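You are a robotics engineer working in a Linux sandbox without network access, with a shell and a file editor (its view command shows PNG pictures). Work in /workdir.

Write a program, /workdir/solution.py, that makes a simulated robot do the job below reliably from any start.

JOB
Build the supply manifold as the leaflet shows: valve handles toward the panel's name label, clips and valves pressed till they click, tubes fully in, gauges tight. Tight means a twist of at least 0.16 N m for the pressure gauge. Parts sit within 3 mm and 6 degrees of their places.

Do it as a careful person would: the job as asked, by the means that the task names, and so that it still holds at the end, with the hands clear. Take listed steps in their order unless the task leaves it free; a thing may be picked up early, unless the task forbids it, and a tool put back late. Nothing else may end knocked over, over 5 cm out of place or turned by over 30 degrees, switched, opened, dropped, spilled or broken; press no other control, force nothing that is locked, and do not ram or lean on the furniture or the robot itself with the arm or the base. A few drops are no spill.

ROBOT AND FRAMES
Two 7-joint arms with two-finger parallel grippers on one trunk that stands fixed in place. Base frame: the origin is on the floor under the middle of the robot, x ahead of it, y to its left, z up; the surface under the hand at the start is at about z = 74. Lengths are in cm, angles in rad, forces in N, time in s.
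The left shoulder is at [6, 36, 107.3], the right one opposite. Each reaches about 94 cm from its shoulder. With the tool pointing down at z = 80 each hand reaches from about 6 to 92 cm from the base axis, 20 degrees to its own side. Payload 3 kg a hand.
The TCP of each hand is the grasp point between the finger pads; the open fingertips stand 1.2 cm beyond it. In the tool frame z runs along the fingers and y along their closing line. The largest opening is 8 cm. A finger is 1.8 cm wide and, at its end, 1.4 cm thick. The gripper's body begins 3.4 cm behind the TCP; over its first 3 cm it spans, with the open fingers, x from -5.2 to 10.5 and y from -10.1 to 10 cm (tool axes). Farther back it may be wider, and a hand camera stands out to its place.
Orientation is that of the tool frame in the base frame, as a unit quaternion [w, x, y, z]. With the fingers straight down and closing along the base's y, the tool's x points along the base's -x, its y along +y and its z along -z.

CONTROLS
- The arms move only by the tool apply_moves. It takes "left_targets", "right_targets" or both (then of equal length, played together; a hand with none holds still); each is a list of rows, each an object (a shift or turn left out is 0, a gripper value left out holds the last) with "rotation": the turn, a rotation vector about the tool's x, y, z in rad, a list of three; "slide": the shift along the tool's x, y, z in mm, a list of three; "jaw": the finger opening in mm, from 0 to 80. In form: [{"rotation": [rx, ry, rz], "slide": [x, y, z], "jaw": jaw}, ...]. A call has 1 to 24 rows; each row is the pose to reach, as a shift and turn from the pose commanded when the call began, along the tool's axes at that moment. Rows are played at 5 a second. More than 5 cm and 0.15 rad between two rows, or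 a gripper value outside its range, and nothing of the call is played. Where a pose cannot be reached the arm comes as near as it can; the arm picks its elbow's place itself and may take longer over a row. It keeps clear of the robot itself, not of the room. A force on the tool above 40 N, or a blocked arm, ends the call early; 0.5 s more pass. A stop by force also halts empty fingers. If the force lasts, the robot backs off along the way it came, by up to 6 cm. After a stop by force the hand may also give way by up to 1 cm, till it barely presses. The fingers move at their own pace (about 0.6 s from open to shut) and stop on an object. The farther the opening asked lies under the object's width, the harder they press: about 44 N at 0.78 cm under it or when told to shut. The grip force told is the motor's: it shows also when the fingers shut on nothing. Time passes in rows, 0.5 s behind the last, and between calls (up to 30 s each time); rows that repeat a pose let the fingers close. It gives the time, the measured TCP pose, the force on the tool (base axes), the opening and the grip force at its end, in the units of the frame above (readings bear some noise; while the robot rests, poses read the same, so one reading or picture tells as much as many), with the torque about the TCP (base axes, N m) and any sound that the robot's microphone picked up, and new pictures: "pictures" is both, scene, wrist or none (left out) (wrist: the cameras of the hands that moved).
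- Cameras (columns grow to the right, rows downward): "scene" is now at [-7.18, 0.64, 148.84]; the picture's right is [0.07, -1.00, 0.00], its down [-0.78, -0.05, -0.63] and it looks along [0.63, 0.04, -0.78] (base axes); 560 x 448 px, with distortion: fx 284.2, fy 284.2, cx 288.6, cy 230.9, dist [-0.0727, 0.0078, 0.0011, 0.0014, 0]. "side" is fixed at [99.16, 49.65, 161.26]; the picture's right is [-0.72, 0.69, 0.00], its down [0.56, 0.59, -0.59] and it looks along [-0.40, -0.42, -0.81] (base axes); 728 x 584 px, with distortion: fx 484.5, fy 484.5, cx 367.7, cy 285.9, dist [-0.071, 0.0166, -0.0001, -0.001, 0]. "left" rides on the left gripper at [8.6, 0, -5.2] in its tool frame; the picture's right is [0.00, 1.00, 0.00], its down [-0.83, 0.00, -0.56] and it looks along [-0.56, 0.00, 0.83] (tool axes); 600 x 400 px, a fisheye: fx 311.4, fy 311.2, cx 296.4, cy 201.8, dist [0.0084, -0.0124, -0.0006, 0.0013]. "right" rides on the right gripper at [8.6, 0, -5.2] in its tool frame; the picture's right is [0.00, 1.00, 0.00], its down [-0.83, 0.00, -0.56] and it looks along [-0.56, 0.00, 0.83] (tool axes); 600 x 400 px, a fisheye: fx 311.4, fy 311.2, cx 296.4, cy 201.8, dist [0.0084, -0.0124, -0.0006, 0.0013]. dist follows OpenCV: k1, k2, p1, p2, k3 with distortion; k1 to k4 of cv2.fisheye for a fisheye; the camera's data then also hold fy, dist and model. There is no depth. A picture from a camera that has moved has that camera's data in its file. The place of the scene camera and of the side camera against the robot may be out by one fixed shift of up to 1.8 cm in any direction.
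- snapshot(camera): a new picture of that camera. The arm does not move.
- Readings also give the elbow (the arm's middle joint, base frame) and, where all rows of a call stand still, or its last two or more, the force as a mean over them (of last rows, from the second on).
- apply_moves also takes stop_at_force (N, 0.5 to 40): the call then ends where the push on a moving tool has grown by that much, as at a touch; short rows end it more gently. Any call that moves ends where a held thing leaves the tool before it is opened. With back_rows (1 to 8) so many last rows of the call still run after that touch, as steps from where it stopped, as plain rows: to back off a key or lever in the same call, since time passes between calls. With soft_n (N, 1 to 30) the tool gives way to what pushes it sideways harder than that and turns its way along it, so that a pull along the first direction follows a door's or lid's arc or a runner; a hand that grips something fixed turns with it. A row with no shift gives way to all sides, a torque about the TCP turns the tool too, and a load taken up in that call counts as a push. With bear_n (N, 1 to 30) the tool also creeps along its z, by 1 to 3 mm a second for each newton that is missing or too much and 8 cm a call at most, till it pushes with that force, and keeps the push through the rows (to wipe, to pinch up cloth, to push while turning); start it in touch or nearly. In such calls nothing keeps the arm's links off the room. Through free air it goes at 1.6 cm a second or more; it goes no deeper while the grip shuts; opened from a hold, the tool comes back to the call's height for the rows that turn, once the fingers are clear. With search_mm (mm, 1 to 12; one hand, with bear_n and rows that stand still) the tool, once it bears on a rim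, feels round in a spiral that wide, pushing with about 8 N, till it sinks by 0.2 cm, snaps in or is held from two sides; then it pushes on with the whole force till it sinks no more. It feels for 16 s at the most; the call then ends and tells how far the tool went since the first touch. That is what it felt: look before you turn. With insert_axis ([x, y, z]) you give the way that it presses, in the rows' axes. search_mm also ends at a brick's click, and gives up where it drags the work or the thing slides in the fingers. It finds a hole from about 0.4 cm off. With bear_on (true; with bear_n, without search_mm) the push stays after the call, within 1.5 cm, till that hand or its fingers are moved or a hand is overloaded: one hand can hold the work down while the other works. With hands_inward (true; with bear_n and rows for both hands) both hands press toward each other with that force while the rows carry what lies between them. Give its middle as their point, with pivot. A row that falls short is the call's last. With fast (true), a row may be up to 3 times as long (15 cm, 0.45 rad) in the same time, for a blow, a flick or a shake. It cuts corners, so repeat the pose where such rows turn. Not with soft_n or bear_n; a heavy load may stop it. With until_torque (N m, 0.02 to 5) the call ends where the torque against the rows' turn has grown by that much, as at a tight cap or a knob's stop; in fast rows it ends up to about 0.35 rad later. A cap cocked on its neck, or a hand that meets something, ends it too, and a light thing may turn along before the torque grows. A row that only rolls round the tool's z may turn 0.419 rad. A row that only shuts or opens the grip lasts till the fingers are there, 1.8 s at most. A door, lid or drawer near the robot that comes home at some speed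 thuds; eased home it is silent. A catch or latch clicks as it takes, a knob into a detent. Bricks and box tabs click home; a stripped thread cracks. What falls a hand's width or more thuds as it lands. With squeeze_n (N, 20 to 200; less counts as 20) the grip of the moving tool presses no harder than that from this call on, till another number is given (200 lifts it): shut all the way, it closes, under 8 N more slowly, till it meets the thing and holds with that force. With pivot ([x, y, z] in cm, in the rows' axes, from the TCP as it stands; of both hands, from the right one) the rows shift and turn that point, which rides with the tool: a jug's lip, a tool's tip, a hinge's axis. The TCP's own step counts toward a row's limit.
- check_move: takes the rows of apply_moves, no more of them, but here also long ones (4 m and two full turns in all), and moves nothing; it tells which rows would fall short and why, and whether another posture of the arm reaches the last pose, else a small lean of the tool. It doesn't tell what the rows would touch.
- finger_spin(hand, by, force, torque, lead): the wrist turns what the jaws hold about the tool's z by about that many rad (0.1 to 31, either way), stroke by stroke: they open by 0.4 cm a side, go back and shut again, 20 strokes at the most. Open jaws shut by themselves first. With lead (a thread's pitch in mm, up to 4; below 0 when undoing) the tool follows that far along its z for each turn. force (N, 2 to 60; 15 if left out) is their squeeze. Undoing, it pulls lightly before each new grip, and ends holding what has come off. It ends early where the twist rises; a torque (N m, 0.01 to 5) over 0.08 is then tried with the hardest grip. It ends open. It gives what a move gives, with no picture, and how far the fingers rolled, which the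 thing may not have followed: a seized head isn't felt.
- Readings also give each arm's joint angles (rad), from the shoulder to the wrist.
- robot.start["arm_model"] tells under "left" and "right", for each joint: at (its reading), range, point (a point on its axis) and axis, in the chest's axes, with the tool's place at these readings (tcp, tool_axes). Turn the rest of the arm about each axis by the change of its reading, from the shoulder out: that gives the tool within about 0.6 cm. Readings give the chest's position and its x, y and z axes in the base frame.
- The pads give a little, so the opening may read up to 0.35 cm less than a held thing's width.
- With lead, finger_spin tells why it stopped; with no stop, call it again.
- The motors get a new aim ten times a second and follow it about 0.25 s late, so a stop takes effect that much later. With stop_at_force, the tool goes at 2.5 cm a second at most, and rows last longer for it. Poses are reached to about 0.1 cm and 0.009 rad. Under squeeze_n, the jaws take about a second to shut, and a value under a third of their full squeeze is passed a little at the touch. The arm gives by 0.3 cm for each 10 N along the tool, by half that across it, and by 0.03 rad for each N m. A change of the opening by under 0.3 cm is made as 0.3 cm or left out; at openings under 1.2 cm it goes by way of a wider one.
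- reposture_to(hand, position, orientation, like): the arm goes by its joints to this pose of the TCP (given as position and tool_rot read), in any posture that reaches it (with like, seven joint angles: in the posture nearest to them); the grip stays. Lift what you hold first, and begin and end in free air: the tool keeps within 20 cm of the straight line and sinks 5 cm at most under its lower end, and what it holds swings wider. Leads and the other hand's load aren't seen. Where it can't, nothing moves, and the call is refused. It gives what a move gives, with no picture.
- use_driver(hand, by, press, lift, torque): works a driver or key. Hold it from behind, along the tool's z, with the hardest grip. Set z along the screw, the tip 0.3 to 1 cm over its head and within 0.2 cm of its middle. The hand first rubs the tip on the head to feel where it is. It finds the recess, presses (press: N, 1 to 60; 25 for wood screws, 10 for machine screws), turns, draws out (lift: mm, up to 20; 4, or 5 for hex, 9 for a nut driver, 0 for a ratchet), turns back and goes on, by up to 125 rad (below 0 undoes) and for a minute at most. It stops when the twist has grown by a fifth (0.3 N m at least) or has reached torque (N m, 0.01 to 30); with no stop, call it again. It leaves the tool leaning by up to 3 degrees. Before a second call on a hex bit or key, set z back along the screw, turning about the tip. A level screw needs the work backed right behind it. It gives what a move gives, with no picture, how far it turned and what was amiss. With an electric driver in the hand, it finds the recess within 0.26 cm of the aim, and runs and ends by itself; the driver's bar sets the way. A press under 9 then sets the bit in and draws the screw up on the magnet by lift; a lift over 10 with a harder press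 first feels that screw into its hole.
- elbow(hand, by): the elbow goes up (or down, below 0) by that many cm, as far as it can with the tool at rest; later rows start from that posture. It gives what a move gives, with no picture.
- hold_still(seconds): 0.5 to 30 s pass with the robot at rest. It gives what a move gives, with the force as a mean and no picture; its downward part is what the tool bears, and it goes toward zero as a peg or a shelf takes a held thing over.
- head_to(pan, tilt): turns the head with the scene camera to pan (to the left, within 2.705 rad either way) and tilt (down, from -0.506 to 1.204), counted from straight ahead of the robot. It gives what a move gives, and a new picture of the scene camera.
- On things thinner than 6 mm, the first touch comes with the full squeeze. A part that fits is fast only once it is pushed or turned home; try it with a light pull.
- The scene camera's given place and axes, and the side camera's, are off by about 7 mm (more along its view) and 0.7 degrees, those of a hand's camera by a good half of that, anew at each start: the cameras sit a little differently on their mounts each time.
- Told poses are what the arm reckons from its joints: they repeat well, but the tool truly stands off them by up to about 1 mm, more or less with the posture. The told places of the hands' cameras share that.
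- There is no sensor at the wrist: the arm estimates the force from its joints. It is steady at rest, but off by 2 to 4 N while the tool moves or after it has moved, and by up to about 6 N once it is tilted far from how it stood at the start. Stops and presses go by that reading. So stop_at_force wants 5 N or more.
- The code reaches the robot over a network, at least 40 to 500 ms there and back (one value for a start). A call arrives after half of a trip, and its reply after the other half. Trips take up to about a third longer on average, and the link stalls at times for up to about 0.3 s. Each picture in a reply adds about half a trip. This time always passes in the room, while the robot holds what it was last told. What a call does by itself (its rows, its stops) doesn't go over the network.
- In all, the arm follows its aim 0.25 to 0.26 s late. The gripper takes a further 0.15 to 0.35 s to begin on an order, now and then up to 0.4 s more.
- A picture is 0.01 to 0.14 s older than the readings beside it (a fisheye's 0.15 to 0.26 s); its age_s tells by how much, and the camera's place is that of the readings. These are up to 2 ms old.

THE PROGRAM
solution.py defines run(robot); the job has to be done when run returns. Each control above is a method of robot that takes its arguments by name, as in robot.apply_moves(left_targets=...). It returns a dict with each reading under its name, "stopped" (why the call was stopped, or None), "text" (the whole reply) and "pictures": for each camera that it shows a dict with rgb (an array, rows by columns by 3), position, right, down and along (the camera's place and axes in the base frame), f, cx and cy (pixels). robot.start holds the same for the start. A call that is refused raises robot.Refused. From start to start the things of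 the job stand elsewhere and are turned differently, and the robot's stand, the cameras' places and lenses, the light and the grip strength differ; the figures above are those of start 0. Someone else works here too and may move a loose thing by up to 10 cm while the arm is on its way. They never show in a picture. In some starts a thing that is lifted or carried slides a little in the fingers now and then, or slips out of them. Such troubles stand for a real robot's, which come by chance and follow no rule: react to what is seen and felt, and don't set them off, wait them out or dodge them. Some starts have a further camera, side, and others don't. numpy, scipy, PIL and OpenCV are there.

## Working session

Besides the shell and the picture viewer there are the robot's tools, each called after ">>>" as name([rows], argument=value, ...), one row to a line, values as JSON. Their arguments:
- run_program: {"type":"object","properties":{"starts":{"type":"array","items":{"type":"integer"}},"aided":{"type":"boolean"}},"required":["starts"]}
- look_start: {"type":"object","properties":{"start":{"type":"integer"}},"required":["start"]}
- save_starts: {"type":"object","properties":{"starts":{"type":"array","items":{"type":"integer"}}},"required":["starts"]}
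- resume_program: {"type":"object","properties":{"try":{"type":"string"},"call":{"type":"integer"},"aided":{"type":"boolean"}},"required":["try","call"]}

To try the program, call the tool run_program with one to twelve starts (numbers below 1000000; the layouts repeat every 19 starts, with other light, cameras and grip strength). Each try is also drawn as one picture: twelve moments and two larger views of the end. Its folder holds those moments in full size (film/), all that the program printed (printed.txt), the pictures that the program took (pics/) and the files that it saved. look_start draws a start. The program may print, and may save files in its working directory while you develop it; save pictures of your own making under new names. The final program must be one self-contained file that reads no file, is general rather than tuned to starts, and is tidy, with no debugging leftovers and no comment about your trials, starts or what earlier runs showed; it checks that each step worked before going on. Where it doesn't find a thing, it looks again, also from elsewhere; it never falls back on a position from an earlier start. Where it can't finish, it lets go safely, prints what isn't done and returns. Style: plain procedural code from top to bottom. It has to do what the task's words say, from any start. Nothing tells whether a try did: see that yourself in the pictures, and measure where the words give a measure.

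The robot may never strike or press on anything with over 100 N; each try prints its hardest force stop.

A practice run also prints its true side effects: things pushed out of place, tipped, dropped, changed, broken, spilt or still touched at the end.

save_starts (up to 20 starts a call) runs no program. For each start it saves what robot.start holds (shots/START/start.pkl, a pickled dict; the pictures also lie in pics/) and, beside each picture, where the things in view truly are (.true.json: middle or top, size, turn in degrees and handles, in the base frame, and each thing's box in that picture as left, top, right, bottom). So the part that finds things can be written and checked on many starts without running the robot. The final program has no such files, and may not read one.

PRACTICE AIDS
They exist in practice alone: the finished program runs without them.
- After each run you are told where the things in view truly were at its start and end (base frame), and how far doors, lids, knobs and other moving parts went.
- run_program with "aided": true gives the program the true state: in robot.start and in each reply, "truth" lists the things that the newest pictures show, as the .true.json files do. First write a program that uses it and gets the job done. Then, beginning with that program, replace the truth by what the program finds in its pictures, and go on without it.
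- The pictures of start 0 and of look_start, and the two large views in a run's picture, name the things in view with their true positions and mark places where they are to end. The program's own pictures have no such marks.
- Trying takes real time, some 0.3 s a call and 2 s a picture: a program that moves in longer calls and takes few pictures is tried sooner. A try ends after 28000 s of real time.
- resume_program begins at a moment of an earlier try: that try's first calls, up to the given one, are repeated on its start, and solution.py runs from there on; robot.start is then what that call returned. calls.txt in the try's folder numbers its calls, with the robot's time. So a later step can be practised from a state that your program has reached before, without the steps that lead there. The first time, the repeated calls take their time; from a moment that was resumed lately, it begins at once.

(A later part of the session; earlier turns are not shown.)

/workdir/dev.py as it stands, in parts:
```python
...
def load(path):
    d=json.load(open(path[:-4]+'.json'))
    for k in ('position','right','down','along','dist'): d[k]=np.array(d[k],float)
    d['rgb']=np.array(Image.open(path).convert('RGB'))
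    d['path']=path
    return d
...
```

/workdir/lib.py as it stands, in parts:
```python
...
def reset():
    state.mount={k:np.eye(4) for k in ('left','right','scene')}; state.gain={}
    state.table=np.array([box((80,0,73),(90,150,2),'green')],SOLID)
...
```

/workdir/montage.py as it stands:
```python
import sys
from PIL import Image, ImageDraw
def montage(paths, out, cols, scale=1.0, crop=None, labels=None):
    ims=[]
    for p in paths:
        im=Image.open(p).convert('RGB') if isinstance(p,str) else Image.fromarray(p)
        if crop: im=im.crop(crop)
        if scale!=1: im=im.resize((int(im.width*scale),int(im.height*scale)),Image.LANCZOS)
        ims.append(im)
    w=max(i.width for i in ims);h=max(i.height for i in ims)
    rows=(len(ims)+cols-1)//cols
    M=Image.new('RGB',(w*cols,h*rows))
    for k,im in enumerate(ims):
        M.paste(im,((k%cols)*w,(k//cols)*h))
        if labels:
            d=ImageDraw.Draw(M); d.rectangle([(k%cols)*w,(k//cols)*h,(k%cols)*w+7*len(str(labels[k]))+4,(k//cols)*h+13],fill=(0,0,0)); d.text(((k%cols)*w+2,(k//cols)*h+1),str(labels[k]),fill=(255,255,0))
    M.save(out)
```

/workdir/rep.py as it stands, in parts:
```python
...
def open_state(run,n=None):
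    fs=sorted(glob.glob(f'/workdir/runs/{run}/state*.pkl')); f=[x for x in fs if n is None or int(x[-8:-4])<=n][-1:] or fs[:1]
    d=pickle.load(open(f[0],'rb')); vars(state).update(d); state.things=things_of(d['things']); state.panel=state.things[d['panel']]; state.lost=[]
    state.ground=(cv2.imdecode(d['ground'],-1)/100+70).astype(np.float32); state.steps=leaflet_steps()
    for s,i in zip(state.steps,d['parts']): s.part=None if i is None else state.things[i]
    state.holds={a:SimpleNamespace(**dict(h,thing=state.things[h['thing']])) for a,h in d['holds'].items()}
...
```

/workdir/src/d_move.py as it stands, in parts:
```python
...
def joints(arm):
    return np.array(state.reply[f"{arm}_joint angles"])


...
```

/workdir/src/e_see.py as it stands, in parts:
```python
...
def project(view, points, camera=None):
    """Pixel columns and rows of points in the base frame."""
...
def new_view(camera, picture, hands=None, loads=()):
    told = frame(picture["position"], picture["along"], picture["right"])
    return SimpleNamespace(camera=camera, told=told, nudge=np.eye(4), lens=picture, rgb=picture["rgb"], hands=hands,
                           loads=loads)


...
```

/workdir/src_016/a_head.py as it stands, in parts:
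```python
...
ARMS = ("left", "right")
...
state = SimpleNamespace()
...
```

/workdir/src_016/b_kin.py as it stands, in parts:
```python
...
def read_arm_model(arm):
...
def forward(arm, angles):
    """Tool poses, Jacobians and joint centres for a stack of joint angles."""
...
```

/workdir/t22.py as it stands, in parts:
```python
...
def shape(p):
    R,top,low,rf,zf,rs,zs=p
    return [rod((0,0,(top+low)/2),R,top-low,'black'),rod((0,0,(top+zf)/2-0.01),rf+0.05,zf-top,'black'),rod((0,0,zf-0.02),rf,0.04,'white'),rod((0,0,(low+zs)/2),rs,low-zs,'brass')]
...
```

```bash
cd /workdir; ls runs/018_start200 | grep -v '^o0\|^state'; ls runs/018_start200/film; sed -n 500,512p runs/018_start200/calls.txt | cut -c1-200; cat > t.py <<'EOF'
from rep import *
open_state('018_start200',503); print(state.left,state.right,state.front,state.back)
open_state('018_start197',700); print(state.left,state.right,state.front,state.back)
for a in ARMS: print(state.model[a].limits, state.model[a].points)
EOF
python3 t.py; cat src/e_see.py | sed -n 1,140p
```

```text
calls.txt
film
film.png
log.txt
pics
printed.txt
solution.py
views.pkl
00_0s.png
01_32s.png
02_79s.png
03_144s.png
04_206s.png
05_323s.png
06_510s.png
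07_868s.png
08_1027s.png
09_1202s.png
10_1482s.png
11_1696s.png
500 1056.2 s snapshot
501 1058.2 s apply_moves
502 1060.3 s apply_moves
503 1060.4 s snapshot
504 1066.0 s apply_moves
505 1067.0 s apply_moves
506 1067.2 s snapshot
507 1070.3 s apply_moves
508 1070.5 s snapshot
509 1074.0 s apply_moves
510 1075.6 s apply_moves
511 1077.6 s apply_moves
512 1080.7 s apply_moves
68.0 -70.0 37.0 122.0
57.0 -81.0 45.0 128.0
[[-2.86234  2.86234]
 [-1.72788  1.72788]
 [-2.86234  2.86234]
 [ 0.10472  3.03687]
 [-2.86234  2.86234]
 [-0.57596  3.12414]
 [-3.64774  2.07694]] [[  6.01  36.03 107.31]
 [  6.01  36.03 107.31]
 [ 12.17  34.22 138.25]
 [ 19.78  31.49 136.58]
 [ 55.74  18.56 127.51]
 [ 55.74  18.56 127.51]
 [ 64.01  15.56 116.81]]
[[-2.86234  2.86234]
 [-1.72788  1.72788]
 [-2.86234  2.86234]
 [ 0.10472  3.03687]
 [-2.86234  2.86234]
 [-0.57596  3.12414]
 [-3.64774  2.07694]] [[  6.01 -35.97 107.31]
 [  6.01 -35.97 107.31]
 [ -3.31 -36.09 137.5 ]
 [  4.57 -36.04 139.94]
 [ 42.46 -35.72 129.58]
 [ 42.46 -35.72 129.58]
 [ 51.26 -35.65 118.89]]
# ---------------------------------------------------------------- pictures

def camera_pose(view):
    return view.told @ state.mount[view.camera] @ view.nudge


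def project(view, points, camera=None):
    """Pixel columns and rows of points in the base frame."""
    camera = camera_pose(view) if camera is None else camera
    x, y, z = np.moveaxis(((points - camera[:3, 3]) @ camera[:3, :3]).astype(np.float32), -1, 0)
    k = view.lens["dist"]
    if view.lens["model"] == "fisheye":
        radius = np.sqrt(x * x + y * y) + 1e-9
        angle = np.arctan2(radius, z)
        square = angle * angle
        scale = angle * (1 + square * (k[0] + square * (k[1] + square * (k[2] + square * k[3])))) / radius
    else:
        z = np.maximum(z, 1e-3)
        square = np.minimum((x * x + y * y) / (z * z), 2.0)
        scale = (1 + square * (k[0] + square * (k[1] + square * k[4]))) / z
    return view.lens["cx"] + view.lens["f"] * scale * x, view.lens["cy"] + view.lens["fy"] * scale * y


def sample(image, columns, rows):
    """The image's values at a two-dimensional array of places; 0 outside."""
    return cv2.remap(image, columns.astype(np.float32), rows.astype(np.float32), cv2.INTER_LINEAR)


def pixel_rays(view, columns, rows):
    """Rays of a hand camera through pixels, in the camera's axes."""
    pixels = np.stack([columns, rows], -1)
    flat = (pixels - [view.lens["cx"], view.lens["cy"]]) / [view.lens["f"], view.lens["fy"]]
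    angles = np.linspace(0, 1.4, 50)
    bent = angles * (1 + sum(k * angles ** (2 * power + 2) for power, k in enumerate(view.lens["dist"])))
    angle = np.interp(norm(flat), bent, angles)[..., None]
    return np.concatenate([unit(flat) * np.sin(angle), np.cos(angle)], -1)


TABLE_GREEN = np.array([92.0, 107.0, 91.0])
SHADES = {"green": [(62, 72, 60), (80, 92, 78), (95, 110, 94), (103, 119, 102)],
          "wood": [(98, 74, 47), (128, 98, 64), (156, 122, 84), (163, 129, 89), (173, 139, 98), (190, 152, 108)],
          "brass": [(67, 58, 21), (85, 50, 10), (115, 67, 15), (122, 76, 22), (129, 83, 28), (137, 94, 36),
                    (170, 126, 55), (213, 168, 81), (236, 204, 109), (258, 255, 185)],
          "copper": [(110, 46, 6), (133, 63, 18), (139, 73, 30), (184, 109, 57)],
          "red": [(70, 11, 7), (97, 35, 21), (126, 35, 24), (106, 53, 35), (141, 47, 37), (156, 69, 62), (211, 140, 134)],
          "blue": [(8, 20, 47), (44, 43, 55), (38, 47, 73), (73, 59, 62), (43, 67, 120), (59, 78, 125), (142, 154, 188)],
          "black": [(16, 16, 14), (31, 22, 15), (45, 22, 4), (39, 36, 32), (68, 66, 65)],
          "white": [(180, 173, 163), (213, 204, 193), (250, 238, 222)]}


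def hue_space(colours):
    """Colours as brightness and two tints, scaled so that 1 is a slight difference."""
    total = colours.sum(-1) + 45
    red, green, blue = np.moveaxis(colours, -1, 0)
    return np.stack([5 * np.log(total), 55 * (red - green) / total, 40 * (green - blue) / total], -1)


@functools.lru_cache(None)
def colour_table():
    """For each colour, in steps of 4, how much it looks like each material."""
    colours = hue_space(4 * np.indices((80, 80, 80), np.float32).reshape(3, -1).T + 2)
    likeness = [sum((1 + ((colours - shade) ** 2).sum(1) / 5) ** -4 for shade in hue_space(np.float32(SHADES[name])))
                for name in COLOURS[:-1]]
    likeness = np.stack(likeness + [np.full(len(colours), 0.004, np.float32)], 1)
    return np.round(255 * likeness / likeness.sum(1, keepdims=True)).astype(np.uint8)


def white_balance(pictures):
    """The gains that give the table its usual green."""
    pixels = np.concatenate([cv2.blur(rgb, (5, 5))[::4, ::4].reshape(-1, 3) for rgb in pictures]).astype(float)
    red, green, blue = pixels.T
    return TABLE_GREEN / np.median(pixels[(green > 1.04 * red) & (green > blue) & (green < 1.5 * red)], 0)


def read_colours(view):
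    """Gives a view its balanced light and its materials' shares."""
    balanced = (view.rgb * state.gain[view.camera]).astype(np.float32)
    view.light = cv2.GaussianBlur(balanced ** 2, (0, 0), 0.7)
    view.shares = colour_table()[np.minimum(cv2.GaussianBlur(balanced, (0, 0), 0.7) / 4, 79).astype(int) @ [6400, 80, 1]]
    return view


FIELD = math.cos(1.04)


def open_pixels(view):
    """Where a hand camera's picture shows the room and not the hands."""
    height, width = view.rgb.shape[:2]
    rays = pixel_rays(view, *np.meshgrid(np.arange(1.5, width, 4), np.arange(1.5, height, 4))).reshape(-1, 3)
    camera = camera_pose(view)
    free = (cast(screens(view), camera[:3, 3], rays @ camera[:3, :3].T)[1] < 0) & (rays[:, 2] > FIELD)
    return cv2.resize(free.reshape(-1, width // 4).astype(np.uint8), (width, height), interpolation=cv2.INTER_NEAREST)


def new_view(camera, picture, hands=None, loads=()):
    told = frame(picture["position"], picture["along"], picture["right"])
    return SimpleNamespace(camera=camera, told=told, nudge=np.eye(4), lens=picture, rgb=picture["rgb"], hands=hands,
                           loads=loads)


def screens(view, things=()):
    """The solids of the hands in a view, and of what they carried, unless that is one of the things."""
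    return np.concatenate([view.hands] + [solids for load, solids in view.loads if not among(load, things)])


def hand_solids(tool, width, own):
    solids = np.concatenate([finger_shape(width), PALM[:1] if own else PALM])
    return placed(tool, solids, 0.1 if own else 0.25)


# ---------------------------------------------------------------- fitting shapes to edges in the pictures

def outline(thing, eye):
    """Points on the outlines of a thing's solids as seen from the eye, their outward normals and their solids."""
    eye = place(inverse(thing.pose), [eye])[0]
    samples, owners = thing.rims
    sight = samples[:, 0] - eye
    turning = (samples[:, 2] * sight).sum(1) * (samples[:, 3] * sight).sum(1) < 0
    samples, normals = samples[turning], unit(np.cross(sight, samples[:, 1]))[turning]
    normals *= np.sign((normals * (samples[:, 2] + samples[:, 3])).sum(1))[:, None]
    points, normals, owners = [samples[:, 0]], [normals], [owners[turning]]
    for index in np.nonzero(thing.solids["round"] & (thing.solids["half"][:, 2] > 0.1))[0]:
        where, (radius, _, half) = thing.solids["pose"][index], thing.solids["half"][index]
        x, y, _ = (eye - where[:3, 3]) @ where[:3, :3]
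        angles = math.atan2(y, x) + np.array([-1, 1]) * math.acos(radius / max(math.hypot(x, y), radius))
        count = math.ceil(2 * half / thing.spacing)
        out = np.repeat(np.cos(angles)[:, None] * X + np.sin(angles)[:, None] * Y, count, 0)
        along = np.tile((2 * np.arange(count) + 1) / count - 1, 2)[:, None] * half * Z
        points.append(place(where, radius * out + along))
        normals.append(out @ where[:3, :3].T)
        owners.append(np.full(2 * count, index))
    return place(thing.pose, np.concatenate(points)), np.concatenate(normals) @ thing.pose[:3, :3].T, np.concatenate(owners)


def in_sight(view, points, things=()):
    camera, (columns, rows), (height, width) = camera_pose(view), project(view, points), view.rgb.shape[:2]
    sight = points - camera[:3, 3]
    framed = (columns > 1) & (columns < width - 2) & (rows > 1) & (rows < height - 2) & (unit(sight) @ camera[:3, 2] > FIELD)
    return framed & (cast(screens(view, things), camera[:3, 3], unit(sight))[0] > norm(sight))
```

View /workdir/runs/018_start200/film.png

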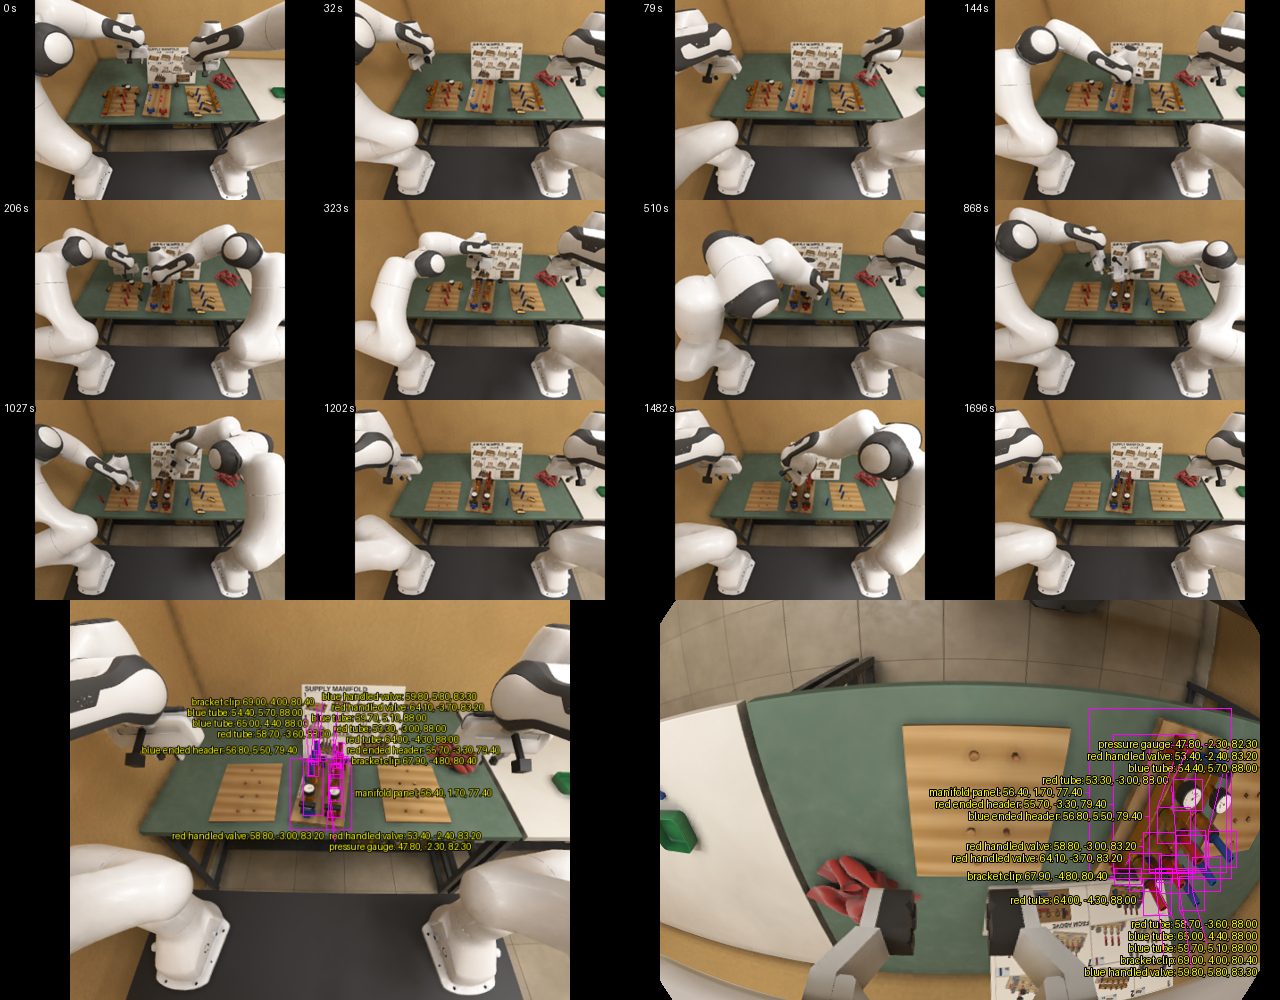

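```bash
cd /workdir; export OMP_NUM_THREADS=1 OPENBLAS_NUM_THREADS=1; sed -n 140,300p src/e_see.py; cat > t25.py <<'EOF'
from lib import *
S=pickle.load(open('shots/0/start.pkl','rb')); state.reply=S; reset()
state.model={a:read_arm_model(a) for a in ARMS}
LINKS = np.array([(0, 1, -6, 0, 0, 6.5), (0, 1, 6, 0, 0, 6.5), (0,1,0,2,12,6.5),(0,1,0,2,21,6.5),
 (3,3,-6,0,0,6.5),(3,3,6,0,0,6.5),(5,5,0,4,-32,6.5),(5,5,0,4,-24,6.5),(5,5,6,4,-17,5),(5,5,8,4,-9,4.5),(5,5,7,4,0,6),(5,5,0,4,0,5.5),(6,6,0,6,0,5)])
def balls(arm,angles):
    _,J,c=forward(arm,angles); ax=np.swapaxes(J[:,3:],1,2)
    i,a,s,b,t,r=LINKS.T
    return c[:,i.astype(int)]+ax[:,a.astype(int)]*s[:,None]+ax[:,b.astype(int)]*t[:,None],r
ims=[]
for cam in ('scene','side'):
    p=S['pictures'][cam]; v=new_view('scene',p); im=cv2.resize(p['rgb'],None,fx=1.2,fy=1.2)
    for a in ARMS:
        B,r=balls(a,joints(a)[None]); B=B[0]; c,w=project(v,B); d=(B-v.told[:3,3])@v.told[:3,2]
        print(np.round(state.model[a].axes,2),np.round(state.model[a].points,1)) if cam=='side' and a=='right' else 0
        for k,(x,y,dd,rr) in enumerate(zip(c,w,d,r)):
            if dd>5: cv2.circle(im,(int(x*1.2),int(y*1.2)),int(1.2*p['f']*rr/dd),(255,0,0),1); cv2.putText(im,str(k),(int(x*1.2),int(y*1.2)),0,0.4,(0,0,255))
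    ims.append(np.pad(im,((0,710-im.shape[0]),(0,0),(0,0))))
cv2.imwrite('v/a.png',np.hstack(ims)[...,::-1])
EOF
python3 t25.py
```

```text
def scenery(things):
    """The solids of the things and of the table, and the index of each thing's first solid."""
    solids = [placed(thing.pose, thing.solids) for thing in things] + [state.table]
    return np.concatenate(solids), np.cumsum([0] + [len(own) for own in solids])


def expected_edges(view, things, solids, firsts):
    """The borders between materials that the things should show in a view."""
    eye = camera_pose(view)[:3, 3]
    outlines = [outline(thing, eye) for thing in things]
    points, normals, owners = (np.concatenate(part) for part in zip(*outlines))
    which = np.repeat(np.arange(len(things)), [len(part[0]) for part in outlines])
    owners = owners + firsts[which]
    pixel = norm(points - eye) / view.lens["f"]
    keep = np.all([in_sight(view, points + way * pixel[:, None] * normals, things) for way in (-4, 4)], 0)
    points, normals, owners, which, pixel = (part[keep] for part in (points, normals, owners, which, pixel))
    aside, solids = 1.3 * pixel[:, None] * normals, np.concatenate([solids, screens(view, things)])
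    depth, first = cast(solids, eye, unit(np.concatenate([points - aside, points + aside]) - eye))
    (_, depth), (inner, outer) = depth.reshape(2, -1), first.reshape(2, -1)
    inside, outside = solids["colour"][owners], np.where(outer < 0, len(COLOURS) - 1, solids["colour"][outer])
    keep = (inner == owners) & (inside != outside) & (inside < len(COLOURS) - 1) & (depth > norm(points - eye) - 0.5)
    # White looks like wood in the shade, so its border with black is looked for from the black side.
    swap = (inside == COLOURS.index("white")) & (outside == COLOURS.index("black"))
    inside[swap], outside[swap], normals[swap] = outside[swap], inside[swap], -normals[swap]
    spacing = np.array([thing.spacing for thing in things])[which]
    edges = dict(points=points, normals=normals, which=which, owners=owners, pixel=pixel, inside=inside,
                 outside=outside, worth=np.minimum(spacing / pixel / 6, 1.0))
    return SimpleNamespace(view=view, **{name: part[keep] for name, part in edges.items()})


def find_edges(edges, reach):
    """Looks across each expected border for the real one: its offset in pixels, and how clear it is."""
    view, steps, every = edges.view, np.arange(-reach - 3, reach + 4), np.arange(len(edges.points))
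    columns, rows = project(view, edges.points[:, None] + steps[:, None] * (edges.pixel[:, None] * edges.normals)[:, None])
    light = sample(view.light, columns, rows)
    height, width = view.rgb.shape[:2]
    spots = np.clip(np.rint(rows).astype(int), 0, height - 1), np.clip(np.rint(columns).astype(int), 0, width - 1)
    inside, outside = (view.shares[(*spots, colour[:, None])] / 255 for colour in (edges.inside, edges.outside))
    outside[edges.outside == len(COLOURS) - 1] = 0.7
    count = 2 * reach + 1
    before = np.maximum(inside[:, :count], inside[:, 1:count + 1])
    after = 1 - np.minimum(inside[:, 5:-1], inside[:, 6:])
    fitting = before * after * (0.4 + 0.6 * np.maximum(outside[:, 5:-1], outside[:, 6:]))
    fitting *= (spots[0][:, 6:] % (height - 1) > 0) & (spots[1][:, 6:] % (width - 1) > 0)
    change = norm(light[:, 3:-1] - light[:, 1:-3])
    peak, contrast = change[:, 1:-1], change[:, 1:-1] / np.sqrt(4 * light[:, 3:-3].mean(2) + 100)
    clear = fitting * (peak >= change[:, :-2]) * (peak > change[:, 2:]) * contrast / (contrast + 10)
    best = (clear * np.sqrt(contrast) * np.exp(-(steps[3:-3] / reach) ** 2)).argmax(1)
    left, middle, right = (change[every, best + step] for step in range(3))
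    edges.offsets = best - reach + np.clip(0.5 * (right - left) / np.maximum(2 * middle - left - right, 1e-6), -1, 1)
    edges.clear = clear[every, best]


def small_move(step):
    return moved(spin(step[3:]), step[:3])


def move_vector(step):
    return np.concatenate([step[:3, 3], turn_vector(step)])


def prior(thing, expected, about, spreads):
    """The belief that a thing is at a pose, give or take shifts and turns along the axes of the pose `about`."""
    seen = inverse(about) @ expected
    turned = seen[:3, :3]
    carry = np.block([[turned, np.cross(seen[:3, 3], turned.T).T], [np.zeros((3, 3)), turned]])
    return thing, expected, carry.T @ np.diag(1 / np.square(spreads)) @ carry


def refine(views, things, others=(), reaches=(6, 4, 3, 2), priors=(), calibrate=False):
    """Moves the things till their outlines lie on the pictures' edges; gives the edges of the last round.

    Each view may give a little, as the arm's reckoning does; with `calibrate`, the cameras' places on their
    mounts are fitted as well.
    """
    first_view, first_mount = 6 * len(things), 6 * (len(things) + len(views))
    size, found = first_mount + 6 * len(ARMS), []
    for reach in reaches:
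        solids, firsts = scenery([*things, *others])
        found = [expected_edges(view, things, solids, firsts) for view in views]
        slopes, measured = [], [edges for edges in found if len(edges.points)]
        for edges in measured:
            find_edges(edges, reach)
            number, camera = [view is edges.view for view in views].index(True), camera_pose(edges.view)
            slope = np.zeros((len(edges.points), size), np.float32)
            for index, thing in enumerate(things):
                own = edges.which == index
                slope[own, 6 * index:6 * index + 6] = leverage(thing.pose, edges.points[own], edges.normals[own])
            shake = -leverage(camera, edges.points, edges.normals)
            slope[:, first_view + 6 * number:][:, :6] = shake
            if calibrate:
                slope[:, first_mount + 6 * ARMS.index(edges.view.camera):][:, :6] = shake
            slopes.append(slope / edges.pixel[:, None].astype(np.float32))
        if not slopes:
            break
        spreads = [[1.5] * 3 + [0.4] * 3] * len(things) + [VIEW_SPREAD] * len(views) + [MOUNT_SPREAD] * len(ARMS)
        strayed = [np.zeros(6)] * len(things) + [move_vector(view.nudge) for view in views]
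        strayed += [move_vector(state.mount[arm]) * calibrate for arm in ARMS]
        blocks = [np.diag(1 / np.square(spread)) for spread in spreads]
        for thing, expected, block in priors:
            index = [thing is other for other in things].index(True)
            blocks[index], strayed[index] = block, move_vector(inverse(expected) @ thing.pose)
        stiffness, strayed = block_diag(*blocks), np.concatenate(strayed)
        slope, offsets = np.concatenate(slopes), np.concatenate([edges.offsets for edges in measured])
        trust, step = np.concatenate([edges.clear * edges.worth for edges in measured]) / 0.5 ** 2, np.zeros(size)
        for scale in (reach, reach / 2, reach / 3):
            weighted = slope * (trust / (1 + ((offsets - slope @ step) / scale) ** 2) ** 2)[:, None].astype(np.float32)
            step = np.linalg.solve(weighted.T @ slope + stiffness, weighted.T @ offsets - stiffness @ strayed)
        for edges, slope in zip(measured, slopes):
            edges.offsets = edges.offsets - slope @ step
        moves = [small_move(part) for part in step.reshape(-1, 6)]
        for thing, move in zip(things, moves):
            thing.pose = thing.pose @ move
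        for view, move in zip(views, moves[len(things):]):
            view.nudge = view.nudge @ move
        for arm, move in zip(ARMS, moves[-2:]):
            state.mount[arm] = state.mount[arm] @ move
    return [edges for edges in found if len(edges.points)]


VIEW_SPREAD = [0.03] * 3 + [0.001] * 3
MOUNT_SPREAD = [0.4] * 3 + [0.008] * 3


def leverage(where, points, normals):
    """How far points go along their normals for small shifts and turns about a pose's own axes."""
    points, normals = (points - where[:3, 3]) @ where[:3, :3], normals @ where[:3, :3]
    return np.concatenate([normals, np.cross(points, normals)], 1)


def support(found, index=0):
    """The share of a thing's expected borders that the pictures show, and how much border was expected."""
    seen = expected = 0.0
    for edges in found:
        own, astray = edges.which == index, edges.offsets / np.maximum(1.3, 0.07 / edges.pixel)
        seen += (edges.worth * np.minimum(edges.clear / 0.4, 1) / (1 + astray ** 4))[own].sum()
        expected += edges.worth[own].sum()
    return seen / (expected + 1), expected



def bareness(views, thing):
    """The share of a thing's place in the views that shows bare table or wood instead."""
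    solids, firsts = scenery([thing, *neighbours(thing)])
    points, bare = place(thing.pose, thing.points), []
    for view in views:
        eye = camera_pose(view)[:3, 3]
        first = cast(solids, eye, unit(points - eye))[1]
        shown = in_sight(view, points, [thing]) & (first >= 0) & (first < firsts[1])
        bare += list(sample(view.shares, *project(view, points[None]))[0, shown, :2].sum(1) / 255)
    return sum(bare) / (len(bare) + 5)
[[ 0.    0.    1.  ]
 [-0.09  1.    0.  ]
 [ 0.08  0.01  1.  ]
 [-0.11  0.99  0.  ]
 [ 0.86  0.1  -0.51]
 [-0.11  0.99 -0.  ]
 [ 0.   -0.   -1.  ]] [[  6.  -36.  107.3]
 [  6.  -36.  107.3]
 [  8.6 -35.8 138.8]
 [ 16.7 -34.8 138.1]
 [ 53.8 -30.6 125.7]
 [ 53.8 -30.6 125.7]
 [ 62.5 -29.6 115. ]]
```

View /workdir/v/a.png

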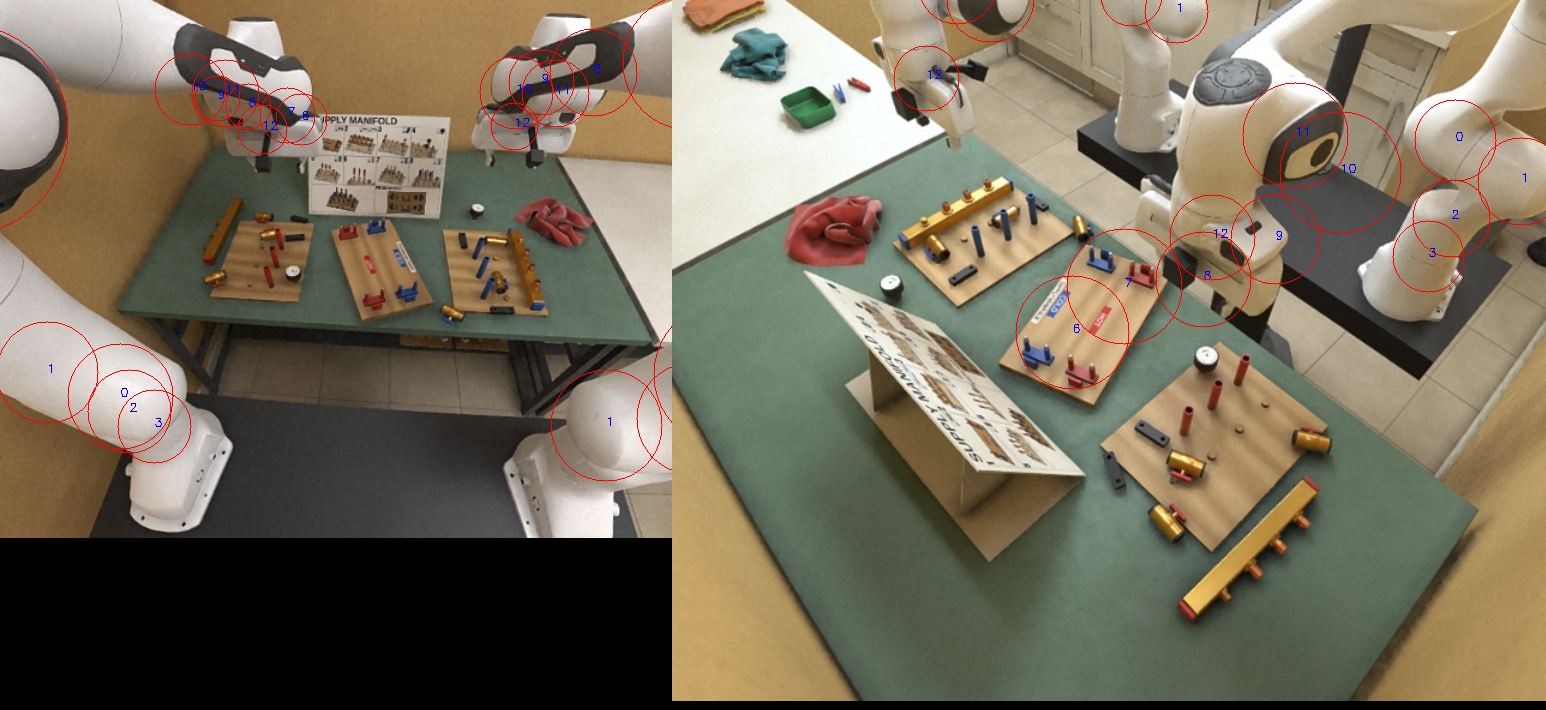

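```bash
cd /workdir; export OMP_NUM_THREADS=1 OPENBLAS_NUM_THREADS=1; sed -i 's/ax=np.swapaxes(J\[:,3:\],1,2)/ax=-SIDE[arm]*np.swapaxes(J[:,3:],1,2)/' t25.py; sed -i 's/print(np.round(state.model.*$/pass/' t25.py; python3 t25.py
```

```text
(no output)
```

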